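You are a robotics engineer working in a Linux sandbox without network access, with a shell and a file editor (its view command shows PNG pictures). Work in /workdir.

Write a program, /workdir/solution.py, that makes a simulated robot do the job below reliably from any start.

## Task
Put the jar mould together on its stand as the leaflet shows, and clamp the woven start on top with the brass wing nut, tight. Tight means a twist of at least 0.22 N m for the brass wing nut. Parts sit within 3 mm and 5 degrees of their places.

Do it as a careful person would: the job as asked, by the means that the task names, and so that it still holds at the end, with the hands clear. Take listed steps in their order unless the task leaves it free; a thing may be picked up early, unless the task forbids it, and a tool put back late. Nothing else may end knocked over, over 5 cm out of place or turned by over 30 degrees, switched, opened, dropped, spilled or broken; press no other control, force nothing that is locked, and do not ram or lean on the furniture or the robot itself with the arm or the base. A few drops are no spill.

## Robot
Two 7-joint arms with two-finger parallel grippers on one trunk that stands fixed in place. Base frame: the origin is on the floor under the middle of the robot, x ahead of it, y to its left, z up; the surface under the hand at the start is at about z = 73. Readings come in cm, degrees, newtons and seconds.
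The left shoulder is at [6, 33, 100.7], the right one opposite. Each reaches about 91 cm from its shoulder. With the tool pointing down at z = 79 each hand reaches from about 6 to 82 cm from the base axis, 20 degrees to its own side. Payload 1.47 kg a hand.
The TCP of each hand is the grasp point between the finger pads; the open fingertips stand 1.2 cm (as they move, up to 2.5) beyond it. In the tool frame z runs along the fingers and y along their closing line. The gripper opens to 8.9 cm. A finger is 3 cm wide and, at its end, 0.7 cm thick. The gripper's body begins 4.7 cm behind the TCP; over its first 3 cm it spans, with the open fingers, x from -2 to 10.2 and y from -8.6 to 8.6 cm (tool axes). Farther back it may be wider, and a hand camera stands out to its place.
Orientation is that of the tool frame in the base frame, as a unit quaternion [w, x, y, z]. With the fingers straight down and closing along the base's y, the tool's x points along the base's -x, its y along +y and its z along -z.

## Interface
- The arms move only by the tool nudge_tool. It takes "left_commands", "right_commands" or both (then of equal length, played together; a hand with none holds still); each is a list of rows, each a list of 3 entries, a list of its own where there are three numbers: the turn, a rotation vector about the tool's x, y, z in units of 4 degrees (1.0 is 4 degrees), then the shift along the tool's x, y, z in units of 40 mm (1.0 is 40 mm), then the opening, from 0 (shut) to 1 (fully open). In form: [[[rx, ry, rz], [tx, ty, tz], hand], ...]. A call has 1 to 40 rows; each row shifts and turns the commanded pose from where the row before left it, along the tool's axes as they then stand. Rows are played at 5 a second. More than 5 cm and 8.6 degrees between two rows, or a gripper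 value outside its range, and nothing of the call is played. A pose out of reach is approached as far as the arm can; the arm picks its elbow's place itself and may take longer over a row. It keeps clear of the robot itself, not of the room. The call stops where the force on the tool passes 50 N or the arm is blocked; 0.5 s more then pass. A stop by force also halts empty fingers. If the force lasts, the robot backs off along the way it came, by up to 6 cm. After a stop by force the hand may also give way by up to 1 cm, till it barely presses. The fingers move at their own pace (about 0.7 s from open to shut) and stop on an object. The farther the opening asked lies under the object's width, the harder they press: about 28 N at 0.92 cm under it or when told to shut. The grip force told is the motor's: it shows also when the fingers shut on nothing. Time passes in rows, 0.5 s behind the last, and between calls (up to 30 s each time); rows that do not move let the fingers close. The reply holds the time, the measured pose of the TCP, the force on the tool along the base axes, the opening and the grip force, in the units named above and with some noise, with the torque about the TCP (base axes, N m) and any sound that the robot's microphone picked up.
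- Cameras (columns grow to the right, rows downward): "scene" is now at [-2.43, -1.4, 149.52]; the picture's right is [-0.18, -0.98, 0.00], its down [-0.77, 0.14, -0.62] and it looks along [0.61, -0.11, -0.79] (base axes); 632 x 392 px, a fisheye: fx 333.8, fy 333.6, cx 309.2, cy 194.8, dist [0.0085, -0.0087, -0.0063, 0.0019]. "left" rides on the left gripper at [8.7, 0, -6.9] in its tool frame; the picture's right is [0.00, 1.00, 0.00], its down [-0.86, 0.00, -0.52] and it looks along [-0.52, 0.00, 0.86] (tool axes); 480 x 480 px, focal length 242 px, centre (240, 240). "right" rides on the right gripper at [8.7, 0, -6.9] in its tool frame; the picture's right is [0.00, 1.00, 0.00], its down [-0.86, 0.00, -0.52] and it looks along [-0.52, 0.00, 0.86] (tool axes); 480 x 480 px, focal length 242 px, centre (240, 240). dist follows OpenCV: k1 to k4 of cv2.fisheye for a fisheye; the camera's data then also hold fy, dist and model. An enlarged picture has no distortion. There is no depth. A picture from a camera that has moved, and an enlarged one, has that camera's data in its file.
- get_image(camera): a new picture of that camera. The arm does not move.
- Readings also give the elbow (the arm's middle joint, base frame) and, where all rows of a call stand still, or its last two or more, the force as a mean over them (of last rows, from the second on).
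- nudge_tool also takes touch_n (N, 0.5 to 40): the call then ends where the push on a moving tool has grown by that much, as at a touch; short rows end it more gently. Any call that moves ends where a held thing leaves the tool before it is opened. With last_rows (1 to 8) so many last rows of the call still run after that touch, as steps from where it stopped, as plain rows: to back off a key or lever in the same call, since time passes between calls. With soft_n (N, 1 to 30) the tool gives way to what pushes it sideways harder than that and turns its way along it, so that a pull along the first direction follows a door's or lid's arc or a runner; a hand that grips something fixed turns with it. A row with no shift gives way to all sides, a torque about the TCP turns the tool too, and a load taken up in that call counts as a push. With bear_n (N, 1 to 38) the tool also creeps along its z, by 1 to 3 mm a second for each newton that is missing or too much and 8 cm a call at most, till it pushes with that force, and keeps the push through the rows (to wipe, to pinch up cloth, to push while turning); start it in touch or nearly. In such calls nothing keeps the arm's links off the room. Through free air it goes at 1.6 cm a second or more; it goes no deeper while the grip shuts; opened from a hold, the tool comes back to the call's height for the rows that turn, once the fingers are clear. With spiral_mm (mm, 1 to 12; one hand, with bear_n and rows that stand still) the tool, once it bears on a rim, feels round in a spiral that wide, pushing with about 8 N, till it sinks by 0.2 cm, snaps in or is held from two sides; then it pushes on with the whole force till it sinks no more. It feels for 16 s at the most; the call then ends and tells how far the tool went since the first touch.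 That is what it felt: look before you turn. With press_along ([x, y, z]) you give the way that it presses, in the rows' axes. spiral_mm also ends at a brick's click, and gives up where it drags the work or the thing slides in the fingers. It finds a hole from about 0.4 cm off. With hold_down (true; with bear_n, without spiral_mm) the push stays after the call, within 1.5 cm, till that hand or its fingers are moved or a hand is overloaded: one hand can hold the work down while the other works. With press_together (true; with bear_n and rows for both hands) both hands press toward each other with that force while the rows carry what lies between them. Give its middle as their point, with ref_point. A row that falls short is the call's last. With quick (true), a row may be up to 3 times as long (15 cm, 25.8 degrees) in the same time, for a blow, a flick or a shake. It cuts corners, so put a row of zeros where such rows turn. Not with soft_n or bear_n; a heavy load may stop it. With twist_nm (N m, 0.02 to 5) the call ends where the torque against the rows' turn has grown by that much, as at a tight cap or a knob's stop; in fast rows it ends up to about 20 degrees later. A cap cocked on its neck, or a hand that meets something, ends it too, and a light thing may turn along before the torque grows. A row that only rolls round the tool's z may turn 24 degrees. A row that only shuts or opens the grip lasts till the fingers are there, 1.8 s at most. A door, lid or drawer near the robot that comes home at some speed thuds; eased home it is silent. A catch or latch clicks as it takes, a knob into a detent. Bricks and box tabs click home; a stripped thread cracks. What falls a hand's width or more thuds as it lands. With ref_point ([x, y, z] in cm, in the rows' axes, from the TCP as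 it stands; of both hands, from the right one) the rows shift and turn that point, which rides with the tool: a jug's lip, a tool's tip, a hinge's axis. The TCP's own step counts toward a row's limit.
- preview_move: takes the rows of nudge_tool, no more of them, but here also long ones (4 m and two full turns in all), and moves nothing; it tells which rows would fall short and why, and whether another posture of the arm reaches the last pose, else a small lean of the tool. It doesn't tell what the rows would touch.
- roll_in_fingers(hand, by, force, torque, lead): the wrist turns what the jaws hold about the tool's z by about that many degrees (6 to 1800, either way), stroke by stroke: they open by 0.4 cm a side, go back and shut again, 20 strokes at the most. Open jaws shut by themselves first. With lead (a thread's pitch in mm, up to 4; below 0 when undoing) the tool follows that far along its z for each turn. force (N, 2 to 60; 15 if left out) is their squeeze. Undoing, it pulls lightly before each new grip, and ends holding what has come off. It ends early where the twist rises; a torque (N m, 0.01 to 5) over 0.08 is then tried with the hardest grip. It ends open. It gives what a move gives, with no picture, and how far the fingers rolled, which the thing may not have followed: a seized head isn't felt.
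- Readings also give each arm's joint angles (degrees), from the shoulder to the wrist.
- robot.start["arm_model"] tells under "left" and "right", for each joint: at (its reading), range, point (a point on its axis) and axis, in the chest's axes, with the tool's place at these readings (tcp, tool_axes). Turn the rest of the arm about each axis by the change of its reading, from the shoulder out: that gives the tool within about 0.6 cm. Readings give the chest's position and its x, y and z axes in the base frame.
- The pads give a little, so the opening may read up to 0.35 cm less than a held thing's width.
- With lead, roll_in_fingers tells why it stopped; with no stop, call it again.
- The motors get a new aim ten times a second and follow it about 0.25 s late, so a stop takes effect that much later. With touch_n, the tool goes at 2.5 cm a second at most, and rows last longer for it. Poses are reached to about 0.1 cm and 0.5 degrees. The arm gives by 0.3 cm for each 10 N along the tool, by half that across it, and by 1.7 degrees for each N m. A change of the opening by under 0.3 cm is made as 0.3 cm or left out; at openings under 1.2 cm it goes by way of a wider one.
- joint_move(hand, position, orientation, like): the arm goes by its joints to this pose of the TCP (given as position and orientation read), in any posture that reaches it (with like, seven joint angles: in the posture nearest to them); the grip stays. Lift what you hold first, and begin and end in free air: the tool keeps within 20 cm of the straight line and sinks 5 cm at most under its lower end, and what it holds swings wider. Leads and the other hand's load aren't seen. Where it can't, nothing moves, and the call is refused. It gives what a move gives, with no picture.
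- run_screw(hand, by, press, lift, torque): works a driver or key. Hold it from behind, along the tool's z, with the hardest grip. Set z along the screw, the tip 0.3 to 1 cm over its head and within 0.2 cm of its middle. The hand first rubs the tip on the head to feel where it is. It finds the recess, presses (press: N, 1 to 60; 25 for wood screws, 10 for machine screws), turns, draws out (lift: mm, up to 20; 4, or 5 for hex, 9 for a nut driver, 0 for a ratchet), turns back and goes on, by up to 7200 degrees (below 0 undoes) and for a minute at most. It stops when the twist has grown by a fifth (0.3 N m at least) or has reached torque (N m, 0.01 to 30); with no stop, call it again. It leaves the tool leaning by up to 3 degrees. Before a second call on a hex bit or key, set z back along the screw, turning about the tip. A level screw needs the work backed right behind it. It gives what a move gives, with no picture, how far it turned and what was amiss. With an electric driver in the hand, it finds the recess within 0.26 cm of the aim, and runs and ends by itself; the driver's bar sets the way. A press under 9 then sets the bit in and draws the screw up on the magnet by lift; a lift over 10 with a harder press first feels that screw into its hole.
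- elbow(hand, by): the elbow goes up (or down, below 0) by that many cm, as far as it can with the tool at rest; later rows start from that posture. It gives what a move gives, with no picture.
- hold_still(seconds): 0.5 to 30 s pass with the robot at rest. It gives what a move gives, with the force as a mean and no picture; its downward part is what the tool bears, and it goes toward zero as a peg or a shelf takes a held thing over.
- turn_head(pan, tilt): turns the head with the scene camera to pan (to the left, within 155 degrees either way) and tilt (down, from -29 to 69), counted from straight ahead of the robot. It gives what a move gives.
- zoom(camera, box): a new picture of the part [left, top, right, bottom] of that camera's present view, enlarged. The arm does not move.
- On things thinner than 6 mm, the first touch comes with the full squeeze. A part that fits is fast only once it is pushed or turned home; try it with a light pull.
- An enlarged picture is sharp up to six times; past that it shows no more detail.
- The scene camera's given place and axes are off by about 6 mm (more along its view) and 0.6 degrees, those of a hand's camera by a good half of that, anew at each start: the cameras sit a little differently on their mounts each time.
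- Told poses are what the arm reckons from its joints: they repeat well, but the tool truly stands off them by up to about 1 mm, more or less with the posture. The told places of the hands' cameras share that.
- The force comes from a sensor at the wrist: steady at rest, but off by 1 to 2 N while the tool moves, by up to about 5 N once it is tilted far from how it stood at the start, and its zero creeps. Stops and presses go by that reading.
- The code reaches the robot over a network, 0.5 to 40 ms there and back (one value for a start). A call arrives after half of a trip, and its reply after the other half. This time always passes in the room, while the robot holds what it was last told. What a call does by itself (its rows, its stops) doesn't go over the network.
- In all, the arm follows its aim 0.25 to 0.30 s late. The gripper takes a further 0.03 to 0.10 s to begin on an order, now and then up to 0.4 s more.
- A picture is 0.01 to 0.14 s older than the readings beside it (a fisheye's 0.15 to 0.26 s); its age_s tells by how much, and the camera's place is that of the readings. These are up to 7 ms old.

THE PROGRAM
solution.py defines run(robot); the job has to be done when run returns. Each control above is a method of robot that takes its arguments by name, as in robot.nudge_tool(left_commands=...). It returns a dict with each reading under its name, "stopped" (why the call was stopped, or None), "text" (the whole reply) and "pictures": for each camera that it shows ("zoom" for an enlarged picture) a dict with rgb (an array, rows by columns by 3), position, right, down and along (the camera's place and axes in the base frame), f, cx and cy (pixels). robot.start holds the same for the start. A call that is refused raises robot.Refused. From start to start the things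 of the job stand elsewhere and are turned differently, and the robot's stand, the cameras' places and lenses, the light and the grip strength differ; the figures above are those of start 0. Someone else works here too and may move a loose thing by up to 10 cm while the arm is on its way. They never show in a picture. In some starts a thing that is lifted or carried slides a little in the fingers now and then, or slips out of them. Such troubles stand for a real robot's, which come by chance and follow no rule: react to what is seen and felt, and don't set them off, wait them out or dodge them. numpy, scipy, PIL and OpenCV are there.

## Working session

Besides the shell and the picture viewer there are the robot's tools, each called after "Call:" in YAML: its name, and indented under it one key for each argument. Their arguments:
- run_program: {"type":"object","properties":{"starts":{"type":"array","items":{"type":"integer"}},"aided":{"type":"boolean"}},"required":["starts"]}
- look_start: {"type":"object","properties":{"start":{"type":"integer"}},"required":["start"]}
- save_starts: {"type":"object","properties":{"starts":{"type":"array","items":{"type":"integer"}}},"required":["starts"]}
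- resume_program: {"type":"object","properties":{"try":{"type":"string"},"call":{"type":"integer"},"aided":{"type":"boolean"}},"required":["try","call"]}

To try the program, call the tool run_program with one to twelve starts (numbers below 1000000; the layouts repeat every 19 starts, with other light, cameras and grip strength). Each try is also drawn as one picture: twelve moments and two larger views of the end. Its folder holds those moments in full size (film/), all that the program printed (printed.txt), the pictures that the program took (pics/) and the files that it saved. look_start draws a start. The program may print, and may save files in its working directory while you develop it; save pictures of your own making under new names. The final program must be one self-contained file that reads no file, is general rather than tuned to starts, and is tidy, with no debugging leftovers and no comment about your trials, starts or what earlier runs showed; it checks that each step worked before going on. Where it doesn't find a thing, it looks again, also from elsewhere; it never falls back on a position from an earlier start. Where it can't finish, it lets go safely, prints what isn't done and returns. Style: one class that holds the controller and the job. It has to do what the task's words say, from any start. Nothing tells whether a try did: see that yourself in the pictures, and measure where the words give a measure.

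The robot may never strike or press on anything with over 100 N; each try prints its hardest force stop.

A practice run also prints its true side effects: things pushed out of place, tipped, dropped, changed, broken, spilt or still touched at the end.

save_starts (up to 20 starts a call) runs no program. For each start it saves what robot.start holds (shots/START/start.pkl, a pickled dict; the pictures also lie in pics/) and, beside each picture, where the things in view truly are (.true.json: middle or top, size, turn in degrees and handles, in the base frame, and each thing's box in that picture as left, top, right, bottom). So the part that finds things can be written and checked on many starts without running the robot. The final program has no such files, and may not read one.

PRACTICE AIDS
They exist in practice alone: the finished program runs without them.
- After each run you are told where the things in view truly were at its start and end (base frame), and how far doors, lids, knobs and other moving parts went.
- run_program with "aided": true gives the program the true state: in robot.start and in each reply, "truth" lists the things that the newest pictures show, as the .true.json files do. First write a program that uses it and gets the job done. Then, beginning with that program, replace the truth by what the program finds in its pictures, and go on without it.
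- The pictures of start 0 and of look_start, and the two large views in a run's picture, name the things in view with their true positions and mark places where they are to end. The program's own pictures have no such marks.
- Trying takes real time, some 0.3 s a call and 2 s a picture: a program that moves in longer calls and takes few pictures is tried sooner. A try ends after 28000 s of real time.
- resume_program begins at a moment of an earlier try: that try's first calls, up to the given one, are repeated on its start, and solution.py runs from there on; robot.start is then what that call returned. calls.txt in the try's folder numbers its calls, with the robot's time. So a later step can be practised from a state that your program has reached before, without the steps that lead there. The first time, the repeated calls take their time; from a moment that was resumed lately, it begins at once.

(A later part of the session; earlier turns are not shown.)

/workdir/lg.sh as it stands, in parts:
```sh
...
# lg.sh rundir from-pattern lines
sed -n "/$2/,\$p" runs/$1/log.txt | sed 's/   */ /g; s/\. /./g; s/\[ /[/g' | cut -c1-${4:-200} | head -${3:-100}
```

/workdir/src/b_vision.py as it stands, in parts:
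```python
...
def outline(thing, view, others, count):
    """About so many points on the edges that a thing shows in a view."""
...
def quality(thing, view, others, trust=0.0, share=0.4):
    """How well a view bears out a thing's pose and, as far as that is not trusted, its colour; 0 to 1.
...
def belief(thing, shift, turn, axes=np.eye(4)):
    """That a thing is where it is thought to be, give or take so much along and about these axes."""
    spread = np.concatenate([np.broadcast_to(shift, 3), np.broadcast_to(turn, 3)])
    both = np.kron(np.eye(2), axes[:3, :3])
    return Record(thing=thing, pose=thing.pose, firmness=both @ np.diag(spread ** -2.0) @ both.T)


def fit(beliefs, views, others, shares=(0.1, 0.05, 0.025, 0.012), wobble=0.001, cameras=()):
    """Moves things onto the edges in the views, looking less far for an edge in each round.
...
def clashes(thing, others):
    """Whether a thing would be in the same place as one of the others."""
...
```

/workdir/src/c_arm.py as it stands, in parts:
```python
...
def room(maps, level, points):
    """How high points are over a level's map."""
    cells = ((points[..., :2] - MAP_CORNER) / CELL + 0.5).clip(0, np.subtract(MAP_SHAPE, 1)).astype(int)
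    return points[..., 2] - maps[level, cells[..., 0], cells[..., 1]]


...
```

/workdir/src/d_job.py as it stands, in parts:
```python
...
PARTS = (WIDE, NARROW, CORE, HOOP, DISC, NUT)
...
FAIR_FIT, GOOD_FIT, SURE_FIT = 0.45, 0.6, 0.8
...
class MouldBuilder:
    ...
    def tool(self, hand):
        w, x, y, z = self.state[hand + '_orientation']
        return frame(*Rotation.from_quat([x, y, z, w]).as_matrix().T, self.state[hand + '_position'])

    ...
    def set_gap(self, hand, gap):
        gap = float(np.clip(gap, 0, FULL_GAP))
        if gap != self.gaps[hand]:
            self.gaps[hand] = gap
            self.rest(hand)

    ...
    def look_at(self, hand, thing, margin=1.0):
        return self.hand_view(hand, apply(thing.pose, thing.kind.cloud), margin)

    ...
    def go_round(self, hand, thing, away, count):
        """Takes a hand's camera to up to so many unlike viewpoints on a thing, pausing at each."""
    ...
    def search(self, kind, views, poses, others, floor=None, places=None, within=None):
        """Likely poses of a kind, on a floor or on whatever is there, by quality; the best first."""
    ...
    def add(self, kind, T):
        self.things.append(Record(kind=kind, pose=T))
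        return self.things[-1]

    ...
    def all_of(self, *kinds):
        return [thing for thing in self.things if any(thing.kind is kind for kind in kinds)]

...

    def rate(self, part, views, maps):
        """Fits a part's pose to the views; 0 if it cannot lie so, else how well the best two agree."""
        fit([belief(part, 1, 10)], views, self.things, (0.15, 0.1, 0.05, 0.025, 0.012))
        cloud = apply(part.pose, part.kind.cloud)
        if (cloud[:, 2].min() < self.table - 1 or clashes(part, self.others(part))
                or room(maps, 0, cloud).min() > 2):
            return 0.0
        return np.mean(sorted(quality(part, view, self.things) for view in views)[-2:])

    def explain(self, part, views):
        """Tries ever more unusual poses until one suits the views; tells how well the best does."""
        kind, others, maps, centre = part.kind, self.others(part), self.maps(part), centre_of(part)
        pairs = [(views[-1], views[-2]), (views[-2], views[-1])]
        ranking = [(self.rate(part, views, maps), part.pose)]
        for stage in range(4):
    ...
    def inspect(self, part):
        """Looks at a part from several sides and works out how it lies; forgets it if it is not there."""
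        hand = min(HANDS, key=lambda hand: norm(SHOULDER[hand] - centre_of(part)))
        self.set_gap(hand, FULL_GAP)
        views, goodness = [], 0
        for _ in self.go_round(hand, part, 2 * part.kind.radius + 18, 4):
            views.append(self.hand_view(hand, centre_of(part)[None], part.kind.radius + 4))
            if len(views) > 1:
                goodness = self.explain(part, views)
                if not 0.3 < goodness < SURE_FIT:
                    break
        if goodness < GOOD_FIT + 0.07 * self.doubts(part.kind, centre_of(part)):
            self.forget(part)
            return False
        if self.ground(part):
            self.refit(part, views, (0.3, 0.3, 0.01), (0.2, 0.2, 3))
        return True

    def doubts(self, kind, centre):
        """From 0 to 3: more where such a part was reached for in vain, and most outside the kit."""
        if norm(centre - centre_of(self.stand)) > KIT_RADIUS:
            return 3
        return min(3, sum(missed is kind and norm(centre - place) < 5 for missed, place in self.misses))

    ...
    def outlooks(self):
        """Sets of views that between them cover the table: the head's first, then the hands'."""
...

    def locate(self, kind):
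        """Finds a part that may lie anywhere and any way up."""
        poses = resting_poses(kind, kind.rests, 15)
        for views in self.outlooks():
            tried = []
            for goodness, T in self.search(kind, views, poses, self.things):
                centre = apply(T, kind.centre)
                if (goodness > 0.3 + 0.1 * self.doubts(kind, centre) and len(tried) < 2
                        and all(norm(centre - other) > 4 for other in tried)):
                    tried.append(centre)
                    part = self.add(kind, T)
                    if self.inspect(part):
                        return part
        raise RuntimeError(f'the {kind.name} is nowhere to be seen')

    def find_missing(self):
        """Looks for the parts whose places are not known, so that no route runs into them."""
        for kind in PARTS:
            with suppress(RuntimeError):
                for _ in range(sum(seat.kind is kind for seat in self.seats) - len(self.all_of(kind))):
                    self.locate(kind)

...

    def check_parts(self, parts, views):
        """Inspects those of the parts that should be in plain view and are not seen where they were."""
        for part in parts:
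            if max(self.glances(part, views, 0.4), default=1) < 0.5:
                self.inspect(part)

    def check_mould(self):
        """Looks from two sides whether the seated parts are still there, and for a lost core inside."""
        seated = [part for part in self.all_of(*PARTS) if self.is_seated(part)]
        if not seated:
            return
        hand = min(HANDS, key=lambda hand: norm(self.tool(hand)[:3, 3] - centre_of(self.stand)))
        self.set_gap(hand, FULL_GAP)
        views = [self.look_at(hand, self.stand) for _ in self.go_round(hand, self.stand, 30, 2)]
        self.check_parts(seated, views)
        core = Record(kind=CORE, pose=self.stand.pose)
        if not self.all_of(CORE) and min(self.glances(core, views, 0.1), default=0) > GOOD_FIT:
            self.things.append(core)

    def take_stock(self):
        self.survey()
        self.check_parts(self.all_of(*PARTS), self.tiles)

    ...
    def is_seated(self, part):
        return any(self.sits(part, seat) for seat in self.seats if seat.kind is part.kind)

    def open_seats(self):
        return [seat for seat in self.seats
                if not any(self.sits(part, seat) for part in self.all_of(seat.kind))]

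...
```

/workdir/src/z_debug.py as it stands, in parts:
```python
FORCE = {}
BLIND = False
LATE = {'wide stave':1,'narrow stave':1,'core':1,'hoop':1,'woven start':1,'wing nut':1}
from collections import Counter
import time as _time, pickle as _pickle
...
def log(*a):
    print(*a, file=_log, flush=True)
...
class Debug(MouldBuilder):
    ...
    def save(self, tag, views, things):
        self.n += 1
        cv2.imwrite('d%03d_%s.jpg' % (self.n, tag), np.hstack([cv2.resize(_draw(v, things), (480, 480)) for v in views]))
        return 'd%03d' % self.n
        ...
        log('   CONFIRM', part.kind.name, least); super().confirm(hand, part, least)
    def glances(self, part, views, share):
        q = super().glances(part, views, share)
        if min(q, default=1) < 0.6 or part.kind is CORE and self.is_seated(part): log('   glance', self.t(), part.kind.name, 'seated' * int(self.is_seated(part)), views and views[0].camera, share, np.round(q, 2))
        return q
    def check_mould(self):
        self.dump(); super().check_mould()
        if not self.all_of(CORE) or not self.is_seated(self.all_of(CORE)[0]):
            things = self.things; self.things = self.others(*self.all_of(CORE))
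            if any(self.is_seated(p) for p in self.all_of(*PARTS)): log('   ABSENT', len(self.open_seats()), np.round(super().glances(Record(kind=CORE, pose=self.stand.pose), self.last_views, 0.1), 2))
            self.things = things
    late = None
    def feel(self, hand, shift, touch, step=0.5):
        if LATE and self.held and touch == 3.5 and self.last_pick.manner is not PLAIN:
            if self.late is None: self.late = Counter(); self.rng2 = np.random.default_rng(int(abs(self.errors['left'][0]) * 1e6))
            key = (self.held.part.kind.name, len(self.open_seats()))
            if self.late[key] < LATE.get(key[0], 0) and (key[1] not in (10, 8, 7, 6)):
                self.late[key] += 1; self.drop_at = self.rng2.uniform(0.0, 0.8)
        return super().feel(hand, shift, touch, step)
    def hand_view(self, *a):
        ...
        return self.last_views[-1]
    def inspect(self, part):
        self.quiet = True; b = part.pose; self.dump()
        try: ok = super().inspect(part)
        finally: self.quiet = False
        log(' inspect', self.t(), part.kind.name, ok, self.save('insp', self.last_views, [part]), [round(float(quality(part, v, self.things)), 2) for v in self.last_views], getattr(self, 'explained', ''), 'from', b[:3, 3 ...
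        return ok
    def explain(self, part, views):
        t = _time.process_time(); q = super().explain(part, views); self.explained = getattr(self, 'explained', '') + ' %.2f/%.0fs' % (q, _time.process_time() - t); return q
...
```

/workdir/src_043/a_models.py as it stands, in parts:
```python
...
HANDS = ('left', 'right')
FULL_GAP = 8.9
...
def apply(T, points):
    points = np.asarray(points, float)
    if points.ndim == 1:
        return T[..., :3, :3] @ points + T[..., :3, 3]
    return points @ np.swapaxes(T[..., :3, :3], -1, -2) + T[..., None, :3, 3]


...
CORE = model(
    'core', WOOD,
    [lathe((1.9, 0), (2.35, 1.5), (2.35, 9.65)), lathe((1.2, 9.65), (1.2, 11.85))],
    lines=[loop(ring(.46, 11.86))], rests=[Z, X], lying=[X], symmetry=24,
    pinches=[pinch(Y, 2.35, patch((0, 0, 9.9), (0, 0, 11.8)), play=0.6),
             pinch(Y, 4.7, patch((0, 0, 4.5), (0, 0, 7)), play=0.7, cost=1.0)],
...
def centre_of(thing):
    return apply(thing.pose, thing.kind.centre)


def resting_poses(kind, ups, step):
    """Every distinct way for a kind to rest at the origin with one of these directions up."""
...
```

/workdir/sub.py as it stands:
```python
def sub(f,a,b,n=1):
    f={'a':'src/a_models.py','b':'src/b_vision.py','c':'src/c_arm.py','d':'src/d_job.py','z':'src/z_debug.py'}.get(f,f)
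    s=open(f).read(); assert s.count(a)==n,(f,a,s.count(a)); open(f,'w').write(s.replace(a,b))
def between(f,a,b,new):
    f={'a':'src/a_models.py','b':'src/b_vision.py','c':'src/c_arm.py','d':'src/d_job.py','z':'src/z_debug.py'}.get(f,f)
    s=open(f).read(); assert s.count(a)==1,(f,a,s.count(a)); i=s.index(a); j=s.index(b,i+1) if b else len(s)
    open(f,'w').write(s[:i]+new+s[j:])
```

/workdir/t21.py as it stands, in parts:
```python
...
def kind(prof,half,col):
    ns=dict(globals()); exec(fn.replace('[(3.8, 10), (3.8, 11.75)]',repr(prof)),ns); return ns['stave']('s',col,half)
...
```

Call:
run_program:
  starts: [90,91,92,95,96,99]
  aided: true

```text
start 90: the program ran to its end; ended at 1044 s after 598 calls; force stops 0; side effects: none; picture: runs/046_start90/film.png
truly, at the start (base frame, cm): wide mould stave middle [63.5, 29.0, 80.3], turned -180.0 degrees; narrow key stave middle [63.5, -24.0, 80.3], turned -180.0 degrees; wide mould stave middle [63.5, 19.5, 80.3], turned -180.0 degrees; narrow key stave middle [63.5, -33.5, 80.3], turned 180.0 degrees; wide mould stave middle [63.5, 10.0, 80.3], turned -180.0 degrees; narrow key stave middle [63.5, -43.0, 80.3], turned 180.0 degrees; round mould core middle [48.1, 6.3, 78.9], turned -164.0 degrees; brass neck hoop middle [53.6, 22.8, 73.8], turned 6.0 degrees; woven jar start middle [48.0, -27.0, 75.4], turned 90.0 degrees; brass wing nut middle [47.2, -34.5, 74.7], turned 47.0 degrees
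truly, at the end (base frame, cm): wide mould stave middle [55.2, -4.8, 81.7], turned 150.0 degrees; narrow key stave middle [59.0, -2.6, 81.7], turned 90.0 degrees; wide mould stave middle [62.8, -4.8, 81.7], turned 30.0 degrees; narrow key stave middle [62.8, -9.2, 81.7], turned -30.0 degrees; wide mould stave middle [59.0, -11.3, 81.7], turned -91.0 degrees; narrow key stave middle [55.2, -9.1, 81.7], turned -150.0 degrees; round mould core middle [59.1, -6.9, 82.3], turned -92.0 degrees; brass neck hoop middle [59.1, -7.0, 87.2], turned -99.0 degrees; woven jar start middle [59.0, -7.1, 88.4], turned 170.0 degrees; brass wing nut middle [59.0, -7.0, 89.8], turned 149.0 degrees; split rim peg middle [47.0, 51.6, 76.4], turned 0.0 degrees; split rim peg middle [47.0, 55.0, 76.4], turned 0.0 degrees; split rim peg middle [47.0, 58.4, 76.4], turned 0.0 degrees; split rim peg middle [47.0, 61.8, 76.4], turned 0.0 degrees; split rim peg middle [47.0, 65.2, 76.4], turned 0.0 degrees
Trouble: the wide stave slipped out of the fingers.
Trouble: the narrow stave slipped out of the fingers.
Trouble: the narrow stave slipped out of the fingers.
Trouble: the core slipped out of the fingers.
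Trouble: the left hand did not get through.
Trouble: the woven start slipped out of the fingers.
Trouble: the wing nut slipped out of the fingers.
The mould is together and the wing nut is tight.

start 91: the program ran to its end; ended at 1282 s after 679 calls; force stops 0; side effects: none; picture: runs/046_start91/film.png
truly, at the start (base frame, cm): wide mould stave middle [53.4, 29.0, 80.3], turned -180.0 degrees; narrow key stave middle [53.5, -24.0, 80.3], turned -180.0 degrees; wide mould stave middle [53.4, 19.5, 80.3], turned -180.0 degrees; narrow key stave middle [53.5, -33.5, 80.3], turned -180.0 degrees; wide mould stave middle [53.4, 10.0, 80.3], turned -180.0 degrees; narrow key stave middle [53.5, -43.0, 80.3], turned -180.0 degrees; round mould core middle [35.3, 13.5, 78.9], turned -97.0 degrees; brass neck hoop middle [68.3, 27.6, 73.8], turned 120.0 degrees; woven jar start middle [38.0, -27.0, 75.4], turned 90.0 degrees; brass wing nut middle [38.0, -35.5, 75.0], turned -90.0 degrees; split rim peg middle [37.0, 51.6, 76.4], turned 0.0 degrees
truly, at the end (base frame, cm): wide mould stave middle [45.2, -4.8, 81.6], turned 150.0 degrees; narrow key stave middle [49.0, -2.7, 81.6], turned 91.0 degrees; wide mould stave middle [52.8, -4.8, 81.6], turned 30.0 degrees; wide mould stave middle [49.0, -11.3, 81.6], turned -90.0 degrees; narrow key stave middle [45.2, -9.2, 81.6], turned -151.0 degrees; round mould core middle [48.9, -7.0, 82.3], turned 54.0 degrees; brass neck hoop middle [49.0, -7.0, 87.2], turned -23.0 degrees; woven jar start middle [48.9, -6.9, 88.4], turned -165.0 degrees; brass wing nut middle [49.0, -7.0, 89.8], turned 29.0 degrees; split rim peg middle [37.0, 51.6, 76.4], turned 0.0 degrees; split rim peg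 middle [37.0, 55.0, 76.4], turned 0.0 degrees; split rim peg middle [37.0, 58.4, 76.4], turned 0.0 degrees; split rim peg middle [37.0, 61.8, 76.4], turned 0.0 degrees; split rim peg middle [37.0, 65.2, 76.4], turned 0.0 degrees; split rim peg middle [37.0, 68.6, 76.4], turned 0.0 degrees; split rim peg middle [37.0, 72.0, 76.4], turned 0.0 degrees
Trouble: the wide stave slipped out of the fingers.
Trouble: the narrow stave slipped out of the fingers.
Trouble: the core slipped out of the fingers.
Trouble: the hoop slipped out of the fingers.
Trouble: the hoop slipped out of the fingers.
Trouble: the woven start slipped out of the fingers.
Trouble: the wing nut slipped out of the fingers.
Trouble: the wing nut slipped out of the fingers.
The mould is together and the wing nut is tight.

start 92: the program ran to its end; ended at 2885 s after 1309 calls; force stops 0; side effects: none; picture: runs/046_start92/film.png
truly, at the start (base frame, cm): wide mould stave middle [68.4, 24.0, 80.3], turned -180.0 degrees; narrow key stave middle [68.5, -29.0, 80.3], turned -180.0 degrees; wide mould stave middle [68.4, 14.5, 80.3], turned -180.0 degrees; narrow key stave middle [68.5, -38.5, 80.3], turned -180.0 degrees; wide mould stave middle [68.4, 5.0, 80.3], turned -180.0 degrees; narrow key stave middle [68.5, -48.0, 80.3], turned -180.0 degrees; round mould core middle [55.0, 0.4, 78.9], turned 147.0 degrees; brass neck hoop middle [48.8, 20.5, 73.8], turned 33.0 degrees; woven jar start middle [53.0, -32.0, 75.4], turned 90.0 degrees; brass wing nut middle [51.3, -41.0, 74.7], turned 109.0 degrees
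truly, at the end (base frame, cm): wide mould stave middle [60.3, -9.8, 81.7], turned 150.0 degrees; narrow key stave middle [64.0, -7.6, 81.7], turned 90.0 degrees; wide mould stave middle [67.8, -9.8, 81.7], turned 30.0 degrees; narrow key stave middle [67.7, -14.2, 81.7], turned -31.0 degrees; wide mould stave middle [64.0, -16.3, 81.7], turned -90.0 degrees; narrow key stave middle [60.2, -14.1, 81.7], turned -150.0 degrees; round mould core middle [55.0, 0.4, 78.9], turned 147.0 degrees; brass neck hoop middle [48.8, 20.5, 73.8], turned 33.0 degrees; woven jar start middle [53.0, -32.0, 75.4], turned 90.0 degrees; brass wing nut middle [51.3, -41.0, 74.7], turned 109.0 degrees; split rim peg middle [52.0, 50.0, 76.4], turned 0.0 degrees
Trouble: the wide stave slipped out of the fingers.
Trouble: the narrow stave slipped out of the fingers.
Trouble: the narrow stave is nowhere to be seen.
Trouble: the narrow stave is nowhere to be seen.
Trouble: the narrow stave is nowhere to be seen.
Trouble: the narrow stave is nowhere to be seen.
Trouble: the narrow stave is nowhere to be seen.
Trouble: the narrow stave is nowhere to be seen.
Trouble: the narrow stave is nowhere to be seen.
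Trouble: the narrow stave is nowhere to be seen.
Not done: narrow stave not seen in its place, core not seen in its place, hoop not seen in its place, woven start not seen in its place, wing nut not seen in its place, wing nut not tight.

start 95: the program ran to its end; ended at 1282 s after 685 calls; force stops 0; side effects: none; picture: runs/046_start95/film.png
truly, at the start (base frame, cm): wide mould stave middle [58.4, 24.0, 80.3], turned -180.0 degrees; narrow key stave middle [58.5, -29.0, 80.3], turned -180.0 degrees; wide mould stave middle [58.4, 14.5, 80.3], turned -180.0 degrees; narrow key stave middle [58.5, -38.5, 80.3], turned -180.0 degrees; wide mould stave middle [58.4, 5.0, 80.3], turned -180.0 degrees; narrow key stave middle [58.5, -48.0, 80.3], turned -180.0 degrees; round mould core middle [39.2, -10.5, 78.9], turned 64.0 degrees; brass neck hoop middle [40.9, 10.5, 73.8], turned -147.0 degrees; woven jar start middle [43.0, -32.0, 75.4], turned 90.0 degrees; brass wing nut middle [43.0, -40.5, 75.0], turned -90.0 degrees
truly, at the end (base frame, cm): wide mould stave middle [50.3, -9.8, 81.6], turned 150.0 degrees; narrow key stave middle [54.0, -7.6, 81.7], turned 90.0 degrees; wide mould stave middle [57.8, -9.8, 81.6], turned 30.0 degrees; wide mould stave middle [54.0, -16.4, 81.6], turned -90.0 degrees; narrow key stave middle [50.2, -14.1, 81.6], turned -149.0 degrees; round mould core middle [53.9, -12.0, 82.3], turned 84.0 degrees; brass neck hoop middle [54.0, -12.0, 87.2], turned 167.0 degrees; woven jar start middle [54.0, -12.0, 88.4], turned -179.0 degrees; brass wing nut middle [54.0, -12.0, 89.8], turned 118.0 degrees; split rim peg middle [42.0, 50.0, 76.4], turned 0.0 degrees; split rim peg middle [42.0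, 53.4, 76.4], turned 0.0 degrees; split rim peg middle [42.0, 46.6, 76.4], turned 0.0 degrees; split rim peg middle [42.0, 56.8, 76.4], turned 0.0 degrees; split rim peg middle [42.0, 60.2, 76.4], turned 0.0 degrees; split rim peg middle [42.0, 63.6, 76.4], turned 0.0 degrees; split rim peg middle [42.0, 67.0, 76.4], turned 0.0 degrees
Trouble: the wide stave slipped out of the fingers.
Trouble: the wide stave slipped out of the fingers.
Trouble: the left hand did not get through.
Trouble: the narrow stave slipped out of the fingers.
Trouble: the core slipped out of the fingers.
Trouble: the hoop slipped out of the fingers.
Trouble: the woven start slipped out of the fingers.
Trouble: the wing nut slipped out of the fingers.
The mould is together and the wing nut is tight.

start 96: the program ran to its end; ended at 1473 s after 802 calls; force stops 0; side effects: none; picture: runs/046_start96/film.png
truly, at the start (base frame, cm): wide mould stave middle [73.4, 29.0, 80.3], turned -180.0 degrees; narrow key stave middle [73.5, -24.0, 80.3], turned -180.0 degrees; wide mould stave middle [73.4, 19.5, 80.3], turned -180.0 degrees; narrow key stave middle [73.5, -33.5, 80.3], turned -180.0 degrees; wide mould stave middle [73.4, 10.0, 80.3], turned -180.0 degrees; narrow key stave middle [73.5, -43.0, 80.3], turned -180.0 degrees; round mould core middle [62.0, 19.6, 78.9], turned 177.0 degrees; brass neck hoop middle [53.3, 5.3, 73.8], turned -111.0 degrees; woven jar start middle [58.0, -27.0, 75.4], turned 90.0 degrees; brass wing nut middle [58.0, -35.5, 75.0], turned -90.0 degrees
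truly, at the end (base frame, cm): wide mould stave middle [65.3, -4.8, 81.6], turned 149.0 degrees; narrow key stave middle [69.0, -2.6, 81.7], turned 90.0 degrees; wide mould stave middle [72.8, -4.8, 81.7], turned 30.0 degrees; narrow key stave middle [72.8, -9.1, 81.7], turned -30.0 degrees; wide mould stave middle [69.0, -11.3, 81.7], turned -90.0 degrees; narrow key stave middle [65.2, -9.2, 81.7], turned -150.0 degrees; round mould core middle [68.9, -7.0, 82.3], turned 99.0 degrees; brass neck hoop middle [69.0, -7.0, 87.2], turned -22.0 degrees; woven jar start middle [69.1, -7.0, 88.4], turned -59.0 degrees; brass wing nut middle [69.0, -7.0, 89.8], turned -42.0 degrees
Trouble: the wide stave slipped out of the fingers.
Trouble: the narrow stave slipped out of the fingers.
Trouble: the narrow stave slipped out of the fingers.
Trouble: the narrow stave does not come free.
Trouble: the narrow stave does not come free.
Trouble: the narrow stave does not come free.
Trouble: the core slipped out of the fingers.
Trouble: the hoop slipped out of the fingers.
Trouble: the woven start slipped out of the fingers.
Trouble: the wing nut slipped out of the fingers.
Trouble: the wing nut slipped out of the fingers.
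The mould is together and the wing nut is tight.

start 99: the program ran to its end; ended at 2694 s after 1277 calls; force stops 0; side effects: none; picture: runs/046_start99/film.png
truly, at the start (base frame, cm): wide mould stave middle [58.4, 19.0, 80.3], turned -180.0 degrees; narrow key stave middle [58.5, -34.0, 80.3], turned -180.0 degrees; wide mould stave middle [58.4, 9.5, 80.3], turned -180.0 degrees; narrow key stave middle [58.5, -43.5, 80.3], turned -180.0 degrees; wide mould stave middle [58.5, 0.0, 80.3], turned -180.0 degrees; narrow key stave middle [58.5, -53.0, 80.3], turned -180.0 degrees; round mould core middle [40.8, -21.3, 78.9], turned 39.0 degrees; brass neck hoop middle [37.0, 6.3, 73.8], turned 59.0 degrees; woven jar start middle [43.0, -37.0, 75.4], turned 90.0 degrees; brass wing nut middle [43.0, -45.5, 75.0], turned -90.0 degrees
truly, at the end (base frame, cm): wide mould stave middle [50.2, -14.8, 81.7], turned 151.0 degrees; narrow key stave middle [54.0, -12.6, 81.6], turned 90.0 degrees; wide mould stave middle [57.8, -14.8, 81.7], turned 29.0 degrees; wide mould stave middle [54.0, -21.3, 81.6], turned -89.0 degrees; narrow key stave middle [50.3, -19.2, 81.7], turned -149.0 degrees; round mould core middle [54.0, -16.9, 82.3], turned 104.0 degrees; brass neck hoop middle [54.0, -16.9, 87.2], turned 178.0 degrees; woven jar start middle [54.0, -17.0, 88.4], turned -89.0 degrees; brass wing nut middle [54.0, -17.0, 89.8], turned -63.0 degrees; split rim peg middle [42.0, 48.4, 76.4], turned 0.0 degrees; split rim peg middle [42.0, 51.8, 76.4], turned 0.0 degrees; split rim peg middle [42.0, 45.0, 76.4], turned 0.0 degrees; split rim peg middle [42.0, 55.2, 76.4], turned 0.0 degrees; split rim peg middle [42.0, 41.6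, 76.4], turned 0.0 degrees; split rim peg middle [42.0, 58.6, 76.4], turned 0.0 degrees; split rim peg middle [42.0, 62.0, 76.4], turned 0.0 degrees
Trouble: the wide stave slipped out of the fingers.
Trouble: the narrow stave slipped out of the fingers.
Trouble: the narrow stave is nowhere to be seen.
Trouble: the narrow stave is nowhere to be seen.
Trouble: the narrow stave is nowhere to be seen.
Trouble: the narrow stave is nowhere to be seen.
Trouble: the core slipped out of the fingers.
Trouble: the hoop slipped out of the fingers.
Trouble: the woven start slipped out of the fingers.
Trouble: the woven start is not where it was.
Trouble: the wing nut slipped out of the fingers.
Trouble: the wing nut slipped out of the fingers.
The mould is together and the wing nut is tight.
```

```bash
cd /workdir; grep -h "ABSENT" runs/046*/log.txt | sed 's/ *ABSENT//' | sort | uniq | tr '\n' ' ' | cut -c1-1200; echo; grep -h "glance.*core" runs/046*/log.txt | cut -d] -f2- | grep " 0.1 " | tr '\n' ';' ; echo; grep -h "glance" runs/046*/log.txt | grep -v core | cut -d] -f2- | sort | uniq -c | sort -rn | head -20 | tr '\n' ';'; echo; for s in 92 99; do grep "inspect\|##\|FORCED" runs/046_start$s/log.txt | sed 's/   */ /g' | cut -c1-170 | sed -n 5,14p; done
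```

```text
 5 [0.09 0.36]  5 [0.11 0.41]  5 [0.12 0.29]  5 [0.29 0.42]  5 [0.32 0.4 ]  5 [0.33 0.31]  5 [0.33 0.33]  5 [0.33 0.34]  5 [0.34 0.25]  5 [0.34 0.46]  5 [0.35 0.49]  5 [0.37 0.48]  5 [0.38 0.28]  5 [0.38 0.34]  5 [0.38 0.5 ]  5 [0.39 0.31]  5 [0.39 0.45]  5 [0.39 0.48]  5 [0.4  0.28]  5 [0.43 0.31]  6 [0.33 0.29]  6 [0.43 0.26]  9 [0.1  0.07]  9 [0.11 0.07]  9 [0.14 0.11]  9 [0.17 0.19]  9 [0.18 0.12]  9 [0.18 0.33]  9 [0.26 0.13]  9 [0.27 0.11] 

 core seated right 0.1 [0.9  0.97]; core seated right 0.1 [1.   0.95]; core seated right 0.1 [0.98 0.98]; core seated right 0.1 [0.86 0.92]; core seated right 0.1 [0.97 0.88];
      2  narrow stave seated right 0.4 [0.57];      1  wing nut  scene 0.4 [0.05 0.04];      1  wide stave seated right 0.4 [0.73 0.6 ];      1  wide stave seated right 0.4 [0.73 0.57];      1  wide stave seated right 0.4 [0.72 0.59];      1  wide stave seated right 0.4 [0.35];      1  narrow stave seated scene 0.4 [0.51];      1  narrow stave seated right 0.4 [0.93 0.28];      1  narrow stave seated right 0.4 [0.5];      1  narrow stave seated right 0.4 [0.58];      1  narrow stave seated right 0.4 [0.56];      1  narrow stave seated right 0.4 [0.52];      1  narrow stave seated right 0.4 [0.49];      1  narrow stave seated right 0.4 [0.46];      1  narrow stave seated right 0.4 [0.36 0.83];      1  narrow stave seated right 0.4 [0.36 0.63];      1  narrow stave seated right 0.4 [0.33 0.76];
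FORCED DROP [208 390s] 0 (60.51,-13.87,78.27) yaw-150
## Trouble: the narrow stave slipped out of the fingers.
 inspect [337 674s] narrow stave False d037 [0.19, 0.25] 0.22/5s from [53. 59. 75.] to (52.59,58.89,75.53) z(-0.05,-0.99,-0.09) x(0.15,0.08,-0.99) TRUE [64.0, -7.6, 81.7]
## Trouble: the narrow stave is nowhere to be seen.
 inspect [470 977s] narrow stave False d038 [0.2, 0.27] 0.24/4s from [53. 59. 75.] to (52.02,58.96,74.87) z(0,-1,-0.02) x(0.06,0.02,-1) TRUE [64.0, -7.6, 81.7] yaw 90.0 t
## Trouble: the narrow stave is nowhere to be seen.
 inspect [546 1140s] narrow stave False d039 [0.22, 0.27] 0.24/4s from [53. 59. 75.] to (52.23,58.86,75.37) z(-0.03,-1,-0.07) x(-0.01,0.07,-1) TRUE [64.0, -7.6, 81.7] yaw
 inspect [609 1283s] narrow stave False d040 [0.21, 0.24] 0.22/4s from [53. 59. 75.] to (52.15,47.13,75.02) z(0.01,1,0.02) x(-0.04,0.02,-1) TRUE [64.0, -7.6, 81.7] yaw 90
## Trouble: the narrow stave is nowhere to be seen.
 inspect [686 1456s] narrow stave False d041 [0.02, 0.25] 0.13/4s from [53. 59. 75.] to (51.89,59.07,74.86) z(0.01,-1,-0.03) x(0.12,0.03,-0.99) TRUE [64.0, -7.6, 81.7] ya
FORCED DROP [211 377s] 0 (50.38,-18.97,77.93) yaw-150
## Trouble: the narrow stave slipped out of the fingers.
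 inspect [305 572s] narrow stave False d037 [0.15, 0.0] 0.07/5s from [ 39. -30. 74.] to (31.78,-25.56,74.02) z(0.9,0.44,0) x(0.08,-0.18,0.98) TRUE [50.3, -19.2, 81.7] yaw
## Trouble: the narrow stave is nowhere to be seen.
 inspect [442 888s] narrow stave False d038 [0.16, 0.06] 0.11/3s from [ 40. -26. 74.] to (45.72,-24.48,80.19) z(-0.87,0.49,-0.02) x(0.1,0.21,0.97) TRUE [50.3, -19.2, 81.7
## Trouble: the narrow stave is nowhere to be seen.
 inspect [579 1203s] narrow stave False d039 [0.24, 0.1] 0.17/5s from [ 38. -29. 75.] to (50.26,-21.95,78.45) z(-0.77,0.64,0) x(0.07,0.08,-0.99) TRUE [50.3, -19.2, 81.7] 
## Trouble: the narrow stave is nowhere to be seen.
 inspect [716 1516s] narrow stave False d040 [0.31, 0.21] 0.26/4s from [ 40. -28. 76.] to (53.98,-14.54,83.05) z(-0.5,-0.81,-0.3) x(-0.35,-0.12,0.93) TRUE [50.3, -19.2, 8
## Trouble: the narrow stave is nowhere to be seen.
```

```bash
cd /workdir; grep -B4 "did not get through" runs/046_start9{0,5}/log.txt | cut -d- -f2- | sed 's/   */ /g' | cut -c1-200; grep "inspect\|##\|FORCED\|PICK" runs/046_start96/log.txt | sed 's/   */ /g' | cut -c1-190 | sed -n 12,28p
```

```text
 refit [345 598s] d053 q 0.99 d [ 0.03 -0.01 -0.03] [-0.1 0. 0.1] at [53.51 22.88 72.98] TRUE [53.6, 22.8, 73.8] yaw 6.0 tilt 0
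 refit [348 601s] d054 q 1.00 d [-0.03 0.01 0.02] [ 0.1 -0.1 -0.1] at [53.41 22.97 75.54] TRUE [53.5, 22.9, 76.3] yaw 6.0 tilt 0
 held gap 8.29 15.9
 SHORT [349 606s] left (row 19: joint 1 at its end (1 is at the shoulder); short by 1.0 cm and 1.0 degrees) [58.98, -3.57, 93.53] [175.5, -67.7, -92.6, 66.7, -68.9, 96.3, -10.8] [33.5, 29.89, 111.6]
runs/046_start90/log.txt:## Trouble: the left hand did not get through.
-
 refit [186 396s] d029 q 0.91 d [ 0.16 -0.33 0.61] [-9.4 -1.8 0.8] at [ 67.3 -12.38 74.11] TRUE [66.8, -7.4, 75.6] yaw 81.0 tilt 71
 held gap 4.71 22.1
 SHORT [188 403s] left (row 14: joint 1 at its end (1 is at the shoulder); short by 0.7 cm and 4.0 degrees) [56.81, -8.99, 92.61] [175.1, -64.2, -95.1, 82.7, -80.8, 84.8, -66.2] [32.9, 30.1, 113.1]
 SHORT [189 404s] left (row 1: joint 1 at its end (1 is at the shoulder); short by 1.4 cm and 8.0 degrees) [56.82, -8.94, 92.63] [175.0, -64.1, -95.2, 82.7, -80.6, 84.7, -66.3] [32.9, 30.1, 113.1]
runs/046_start95/log.txt:## Trouble: the left hand did not get through.
 inspect [222 434s] narrow stave True d036 [0.96, 0.98] 0.97/0s from [ 75. -34. 75.] to (74.11,-33.31,75.02) yaw-179 TRUE [73.6, -33.4, 80.3] yaw -179.0 tilt 0
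PICK [223 434s] narrow stave right group 101 depth 1.74 cost 4.2 (74.11,-33.31,75.02) yaw-179 -> seat (72.28,-8.8,76.43) yaw-30 j [24, 42, -34]
PICK [249 471s] narrow stave right group 2050 depth 0.97 cost 3.1 (74.08,-42.91,75) yaw180 -> seat (65.7,-8.81,76.45) yaw-150 j [52, 49, -59]
FORCED DROP [268 499s] 2 (65.67,-8.97,77.04) yaw-150
## Trouble: the narrow stave slipped out of the fingers.
 inspect [291 536s] wide stave True d048 [0.81, 0.98] 0.90/6s from [66. -5. 76.] to (65.69,-4.92,76.47) yaw150 TRUE [65.3, -4.8, 81.7] yaw 150.0 tilt 0
 inspect [307 573s] narrow stave True d049 [0.64, 0.93] 0.54/13s 0.93/13s from [ 66. -12. 76.] to (65.61,-8.94,76.97) z(-0.12,-0.07,0.99) x(-0.86,-0.5,-0.14) TRUE [64.5, -9.6, 82.1] yaw -150
PICK [309 594s] narrow stave left group 100 depth 1.74 cost 2.6 (65.61,-8.94,76.97) z(-0.12,-0.07,0.99) x(-0.86,-0.5,-0.14) -> seat (65.7,-8.81,76.45) yaw-150 j [18, -56, -30]
## Trouble: the narrow stave does not come free.
 inspect [335 643s] narrow stave True d053 [0.87, 0.87] 0.87/5s from [66. -9. 77.] to (65.6,-8.77,77.03) z(-0.11,-0.08,0.99) x(-0.87,-0.47,-0.14) TRUE [64.5, -9.6, 82.1] yaw -150.0 tilt 8
PICK [350 676s] narrow stave right group -100 depth 1.74 cost 2.6 (65.6,-8.77,77.03) z(-0.11,-0.08,0.99) x(-0.87,-0.47,-0.14) -> seat (65.7,-8.81,76.45) yaw-150 j [42, 29, -50]
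## Trouble: the narrow stave does not come free.
 inspect [375 710s] narrow stave True d057 [0.94, 0.97] 0.96/0s from [66. -9. 77.] to (65.64,-8.91,77.01) z(-0.11,-0.08,0.99) x(-0.86,-0.49,-0.14) TRUE [64.6, -9.6, 82.1] yaw -150.0 tilt 8
PICK [389 737s] narrow stave right group 101 depth 1.74 cost 3.5 (65.64,-8.91,77.01) z(-0.11,-0.08,0.99) x(-0.86,-0.49,-0.14) -> seat (65.7,-8.81,76.45) yaw-150 j [49, 35, -61]
## Trouble: the narrow stave does not come free.
 inspect [411 790s] narrow stave True d060 [0.94, 0.88] 0.91/5s from [66. -9. 77.] to (65.64,-8.88,76.84) z(-0.09,-0.05,0.99) x(-0.86,-0.49,-0.11) TRUE [64.7, -9.5, 82.0] yaw -150.0 tilt 6
PICK [427 832s] narrow stave left group 2100 depth 1.08 cost 4.5 (65.64,-8.88,76.84) z(-0.09,-0.05,0.99) x(-0.86,-0.49,-0.11) -> seat (65.7,-8.81,76.45) yaw-150 j [16, -56, -29]
```

```bash
cd /workdir; cat > /tmp/ed.py <<'EOF'
from sub import *
between('d','    def rate(','    def explain(','''    def rate(self, part, views, maps):
        """Fits a part's pose to the views; 0 if it cannot lie so, else how well the best two agree.

        In its seat the core is allowed to be mostly hidden and in shade.
        """
        fit([belief(part, 1, 10)], views, self.things, (0.15, 0.1, 0.05, 0.025, 0.012))
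        cloud = apply(part.pose, part.kind.cloud)
        if (cloud[:, 2].min() < self.table - 1 or clashes(part, self.others(part))
                or room(maps, 0, cloud).min() > 2):
            return 0.0
        allowance = {'trust': 1, 'share': 0.1} if part.kind is CORE and self.is_seated(part) else {}
        return np.mean(sorted(quality(part, view, self.things, **allowance) for view in views)[-2:])

''')
sub('d',"    def inspect(self, part):","    def inspect(self, part, least=GOOD_FIT):")
sub('d',"if goodness < GOOD_FIT + 0.07 * self.doubts(part.kind, centre_of(part)):","if goodness < max(least, GOOD_FIT + 0.07 * self.doubts(part.kind, centre_of(part))):")
between('d','    def locate(','    def find_missing(','''    def locate(self, kind):
        """Finds a part that may lie anywhere and any way up, or may have fallen into its seat."""
        poses = resting_poses(kind, kind.rests, 15)
        seats = [seat for seat in self.open_seats()[:1] if seat.kind is kind]
        for views in self.outlooks():
            tried = []
            for goodness, T in self.search(kind, views, poses, self.things):
                centre = apply(T, kind.centre)
                if (goodness > 0.3 + 0.1 * self.doubts(kind, centre) and len(tried) < 2
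                        and all(norm(centre - other) > 4 for other in tried)):
                    tried.append(centre)
                    if self.inspect(part := self.add(kind, T)):
                        return part
            if seats and self.inspect(part := self.add(kind, seats.pop().pose), SURE_FIT):
                return part
        raise RuntimeError(f'the {kind.name} is nowhere to be seen')

''')
between('d','    def glances(','    def take_stock(','''    def check_parts(self, parts, views):
        """Inspects those of the parts that should be in plain view and are not seen where they were."""
        for part in parts:
            others, qualities = self.others(part), []
            for view in views:
                if outline(part, view, others, 100).share > 0.4:
                    trial = Record(kind=part.kind, pose=part.pose)
                    fit([belief(trial, 0.1, 1)], [view], others, (0.025, 0.012))
                    qualities.append(quality(trial, view, others, 0.3))
            if max(qualities, default=1) < 0.5:
                self.inspect(part)

    def check_mould(self):
        """Looks from two sides whether the seated parts are still in their places."""
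        seated = [part for part in self.all_of(*PARTS) if self.is_seated(part)]
        hand = min(HANDS, key=lambda hand: norm(self.tool(hand)[:3, 3] - centre_of(self.stand)))
        if seated:
            self.set_gap(hand, FULL_GAP)
            self.check_parts(seated, [self.look_at(hand, self.stand)
                                      for _ in self.go_round(hand, self.stand, 30, 2)])

''')
between('z',"    def glances(","    late = None",'''    def check_mould(self):
        super().check_mould()
        if PROBE and not self.probed.get(len(self.open_seats())) and self.open_seats():
            self.probed[len(self.open_seats())] = 1; seat = self.open_seats()[0]; things = list(self.things); log('PROBE', seat.kind.name)
            self.inspect(self.add(seat.kind, seat.pose), SURE_FIT); self.things = things
    probed = {}
''')
sub('z',"def inspect(self, part):","def inspect(self, part, *a):")
sub('z',"super().inspect(part)","super().inspect(part, *a)")
sub('z',"part.kind.name, ok, self.save('insp'","part.kind.name, ok, 'SEAT' * len(a), self.save('insp'")
sub('z',"BLIND = False\n","BLIND = False\nPROBE = False\n")
sub('z',"(key[1] not in (10, 8, 7, 6))","(key[1] not in (10, 9))")
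EOF
python3 /tmp/ed.py; ./build.sh; sed -n 3,6p src/z_debug.py
```

```text
2111 solution.py
FORCE = {}
BLIND = False
PROBE = False
LATE = {'wide stave':1,'narrow stave':1,'core':1,'hoop':1,'woven start':1,'wing nut':1}
```

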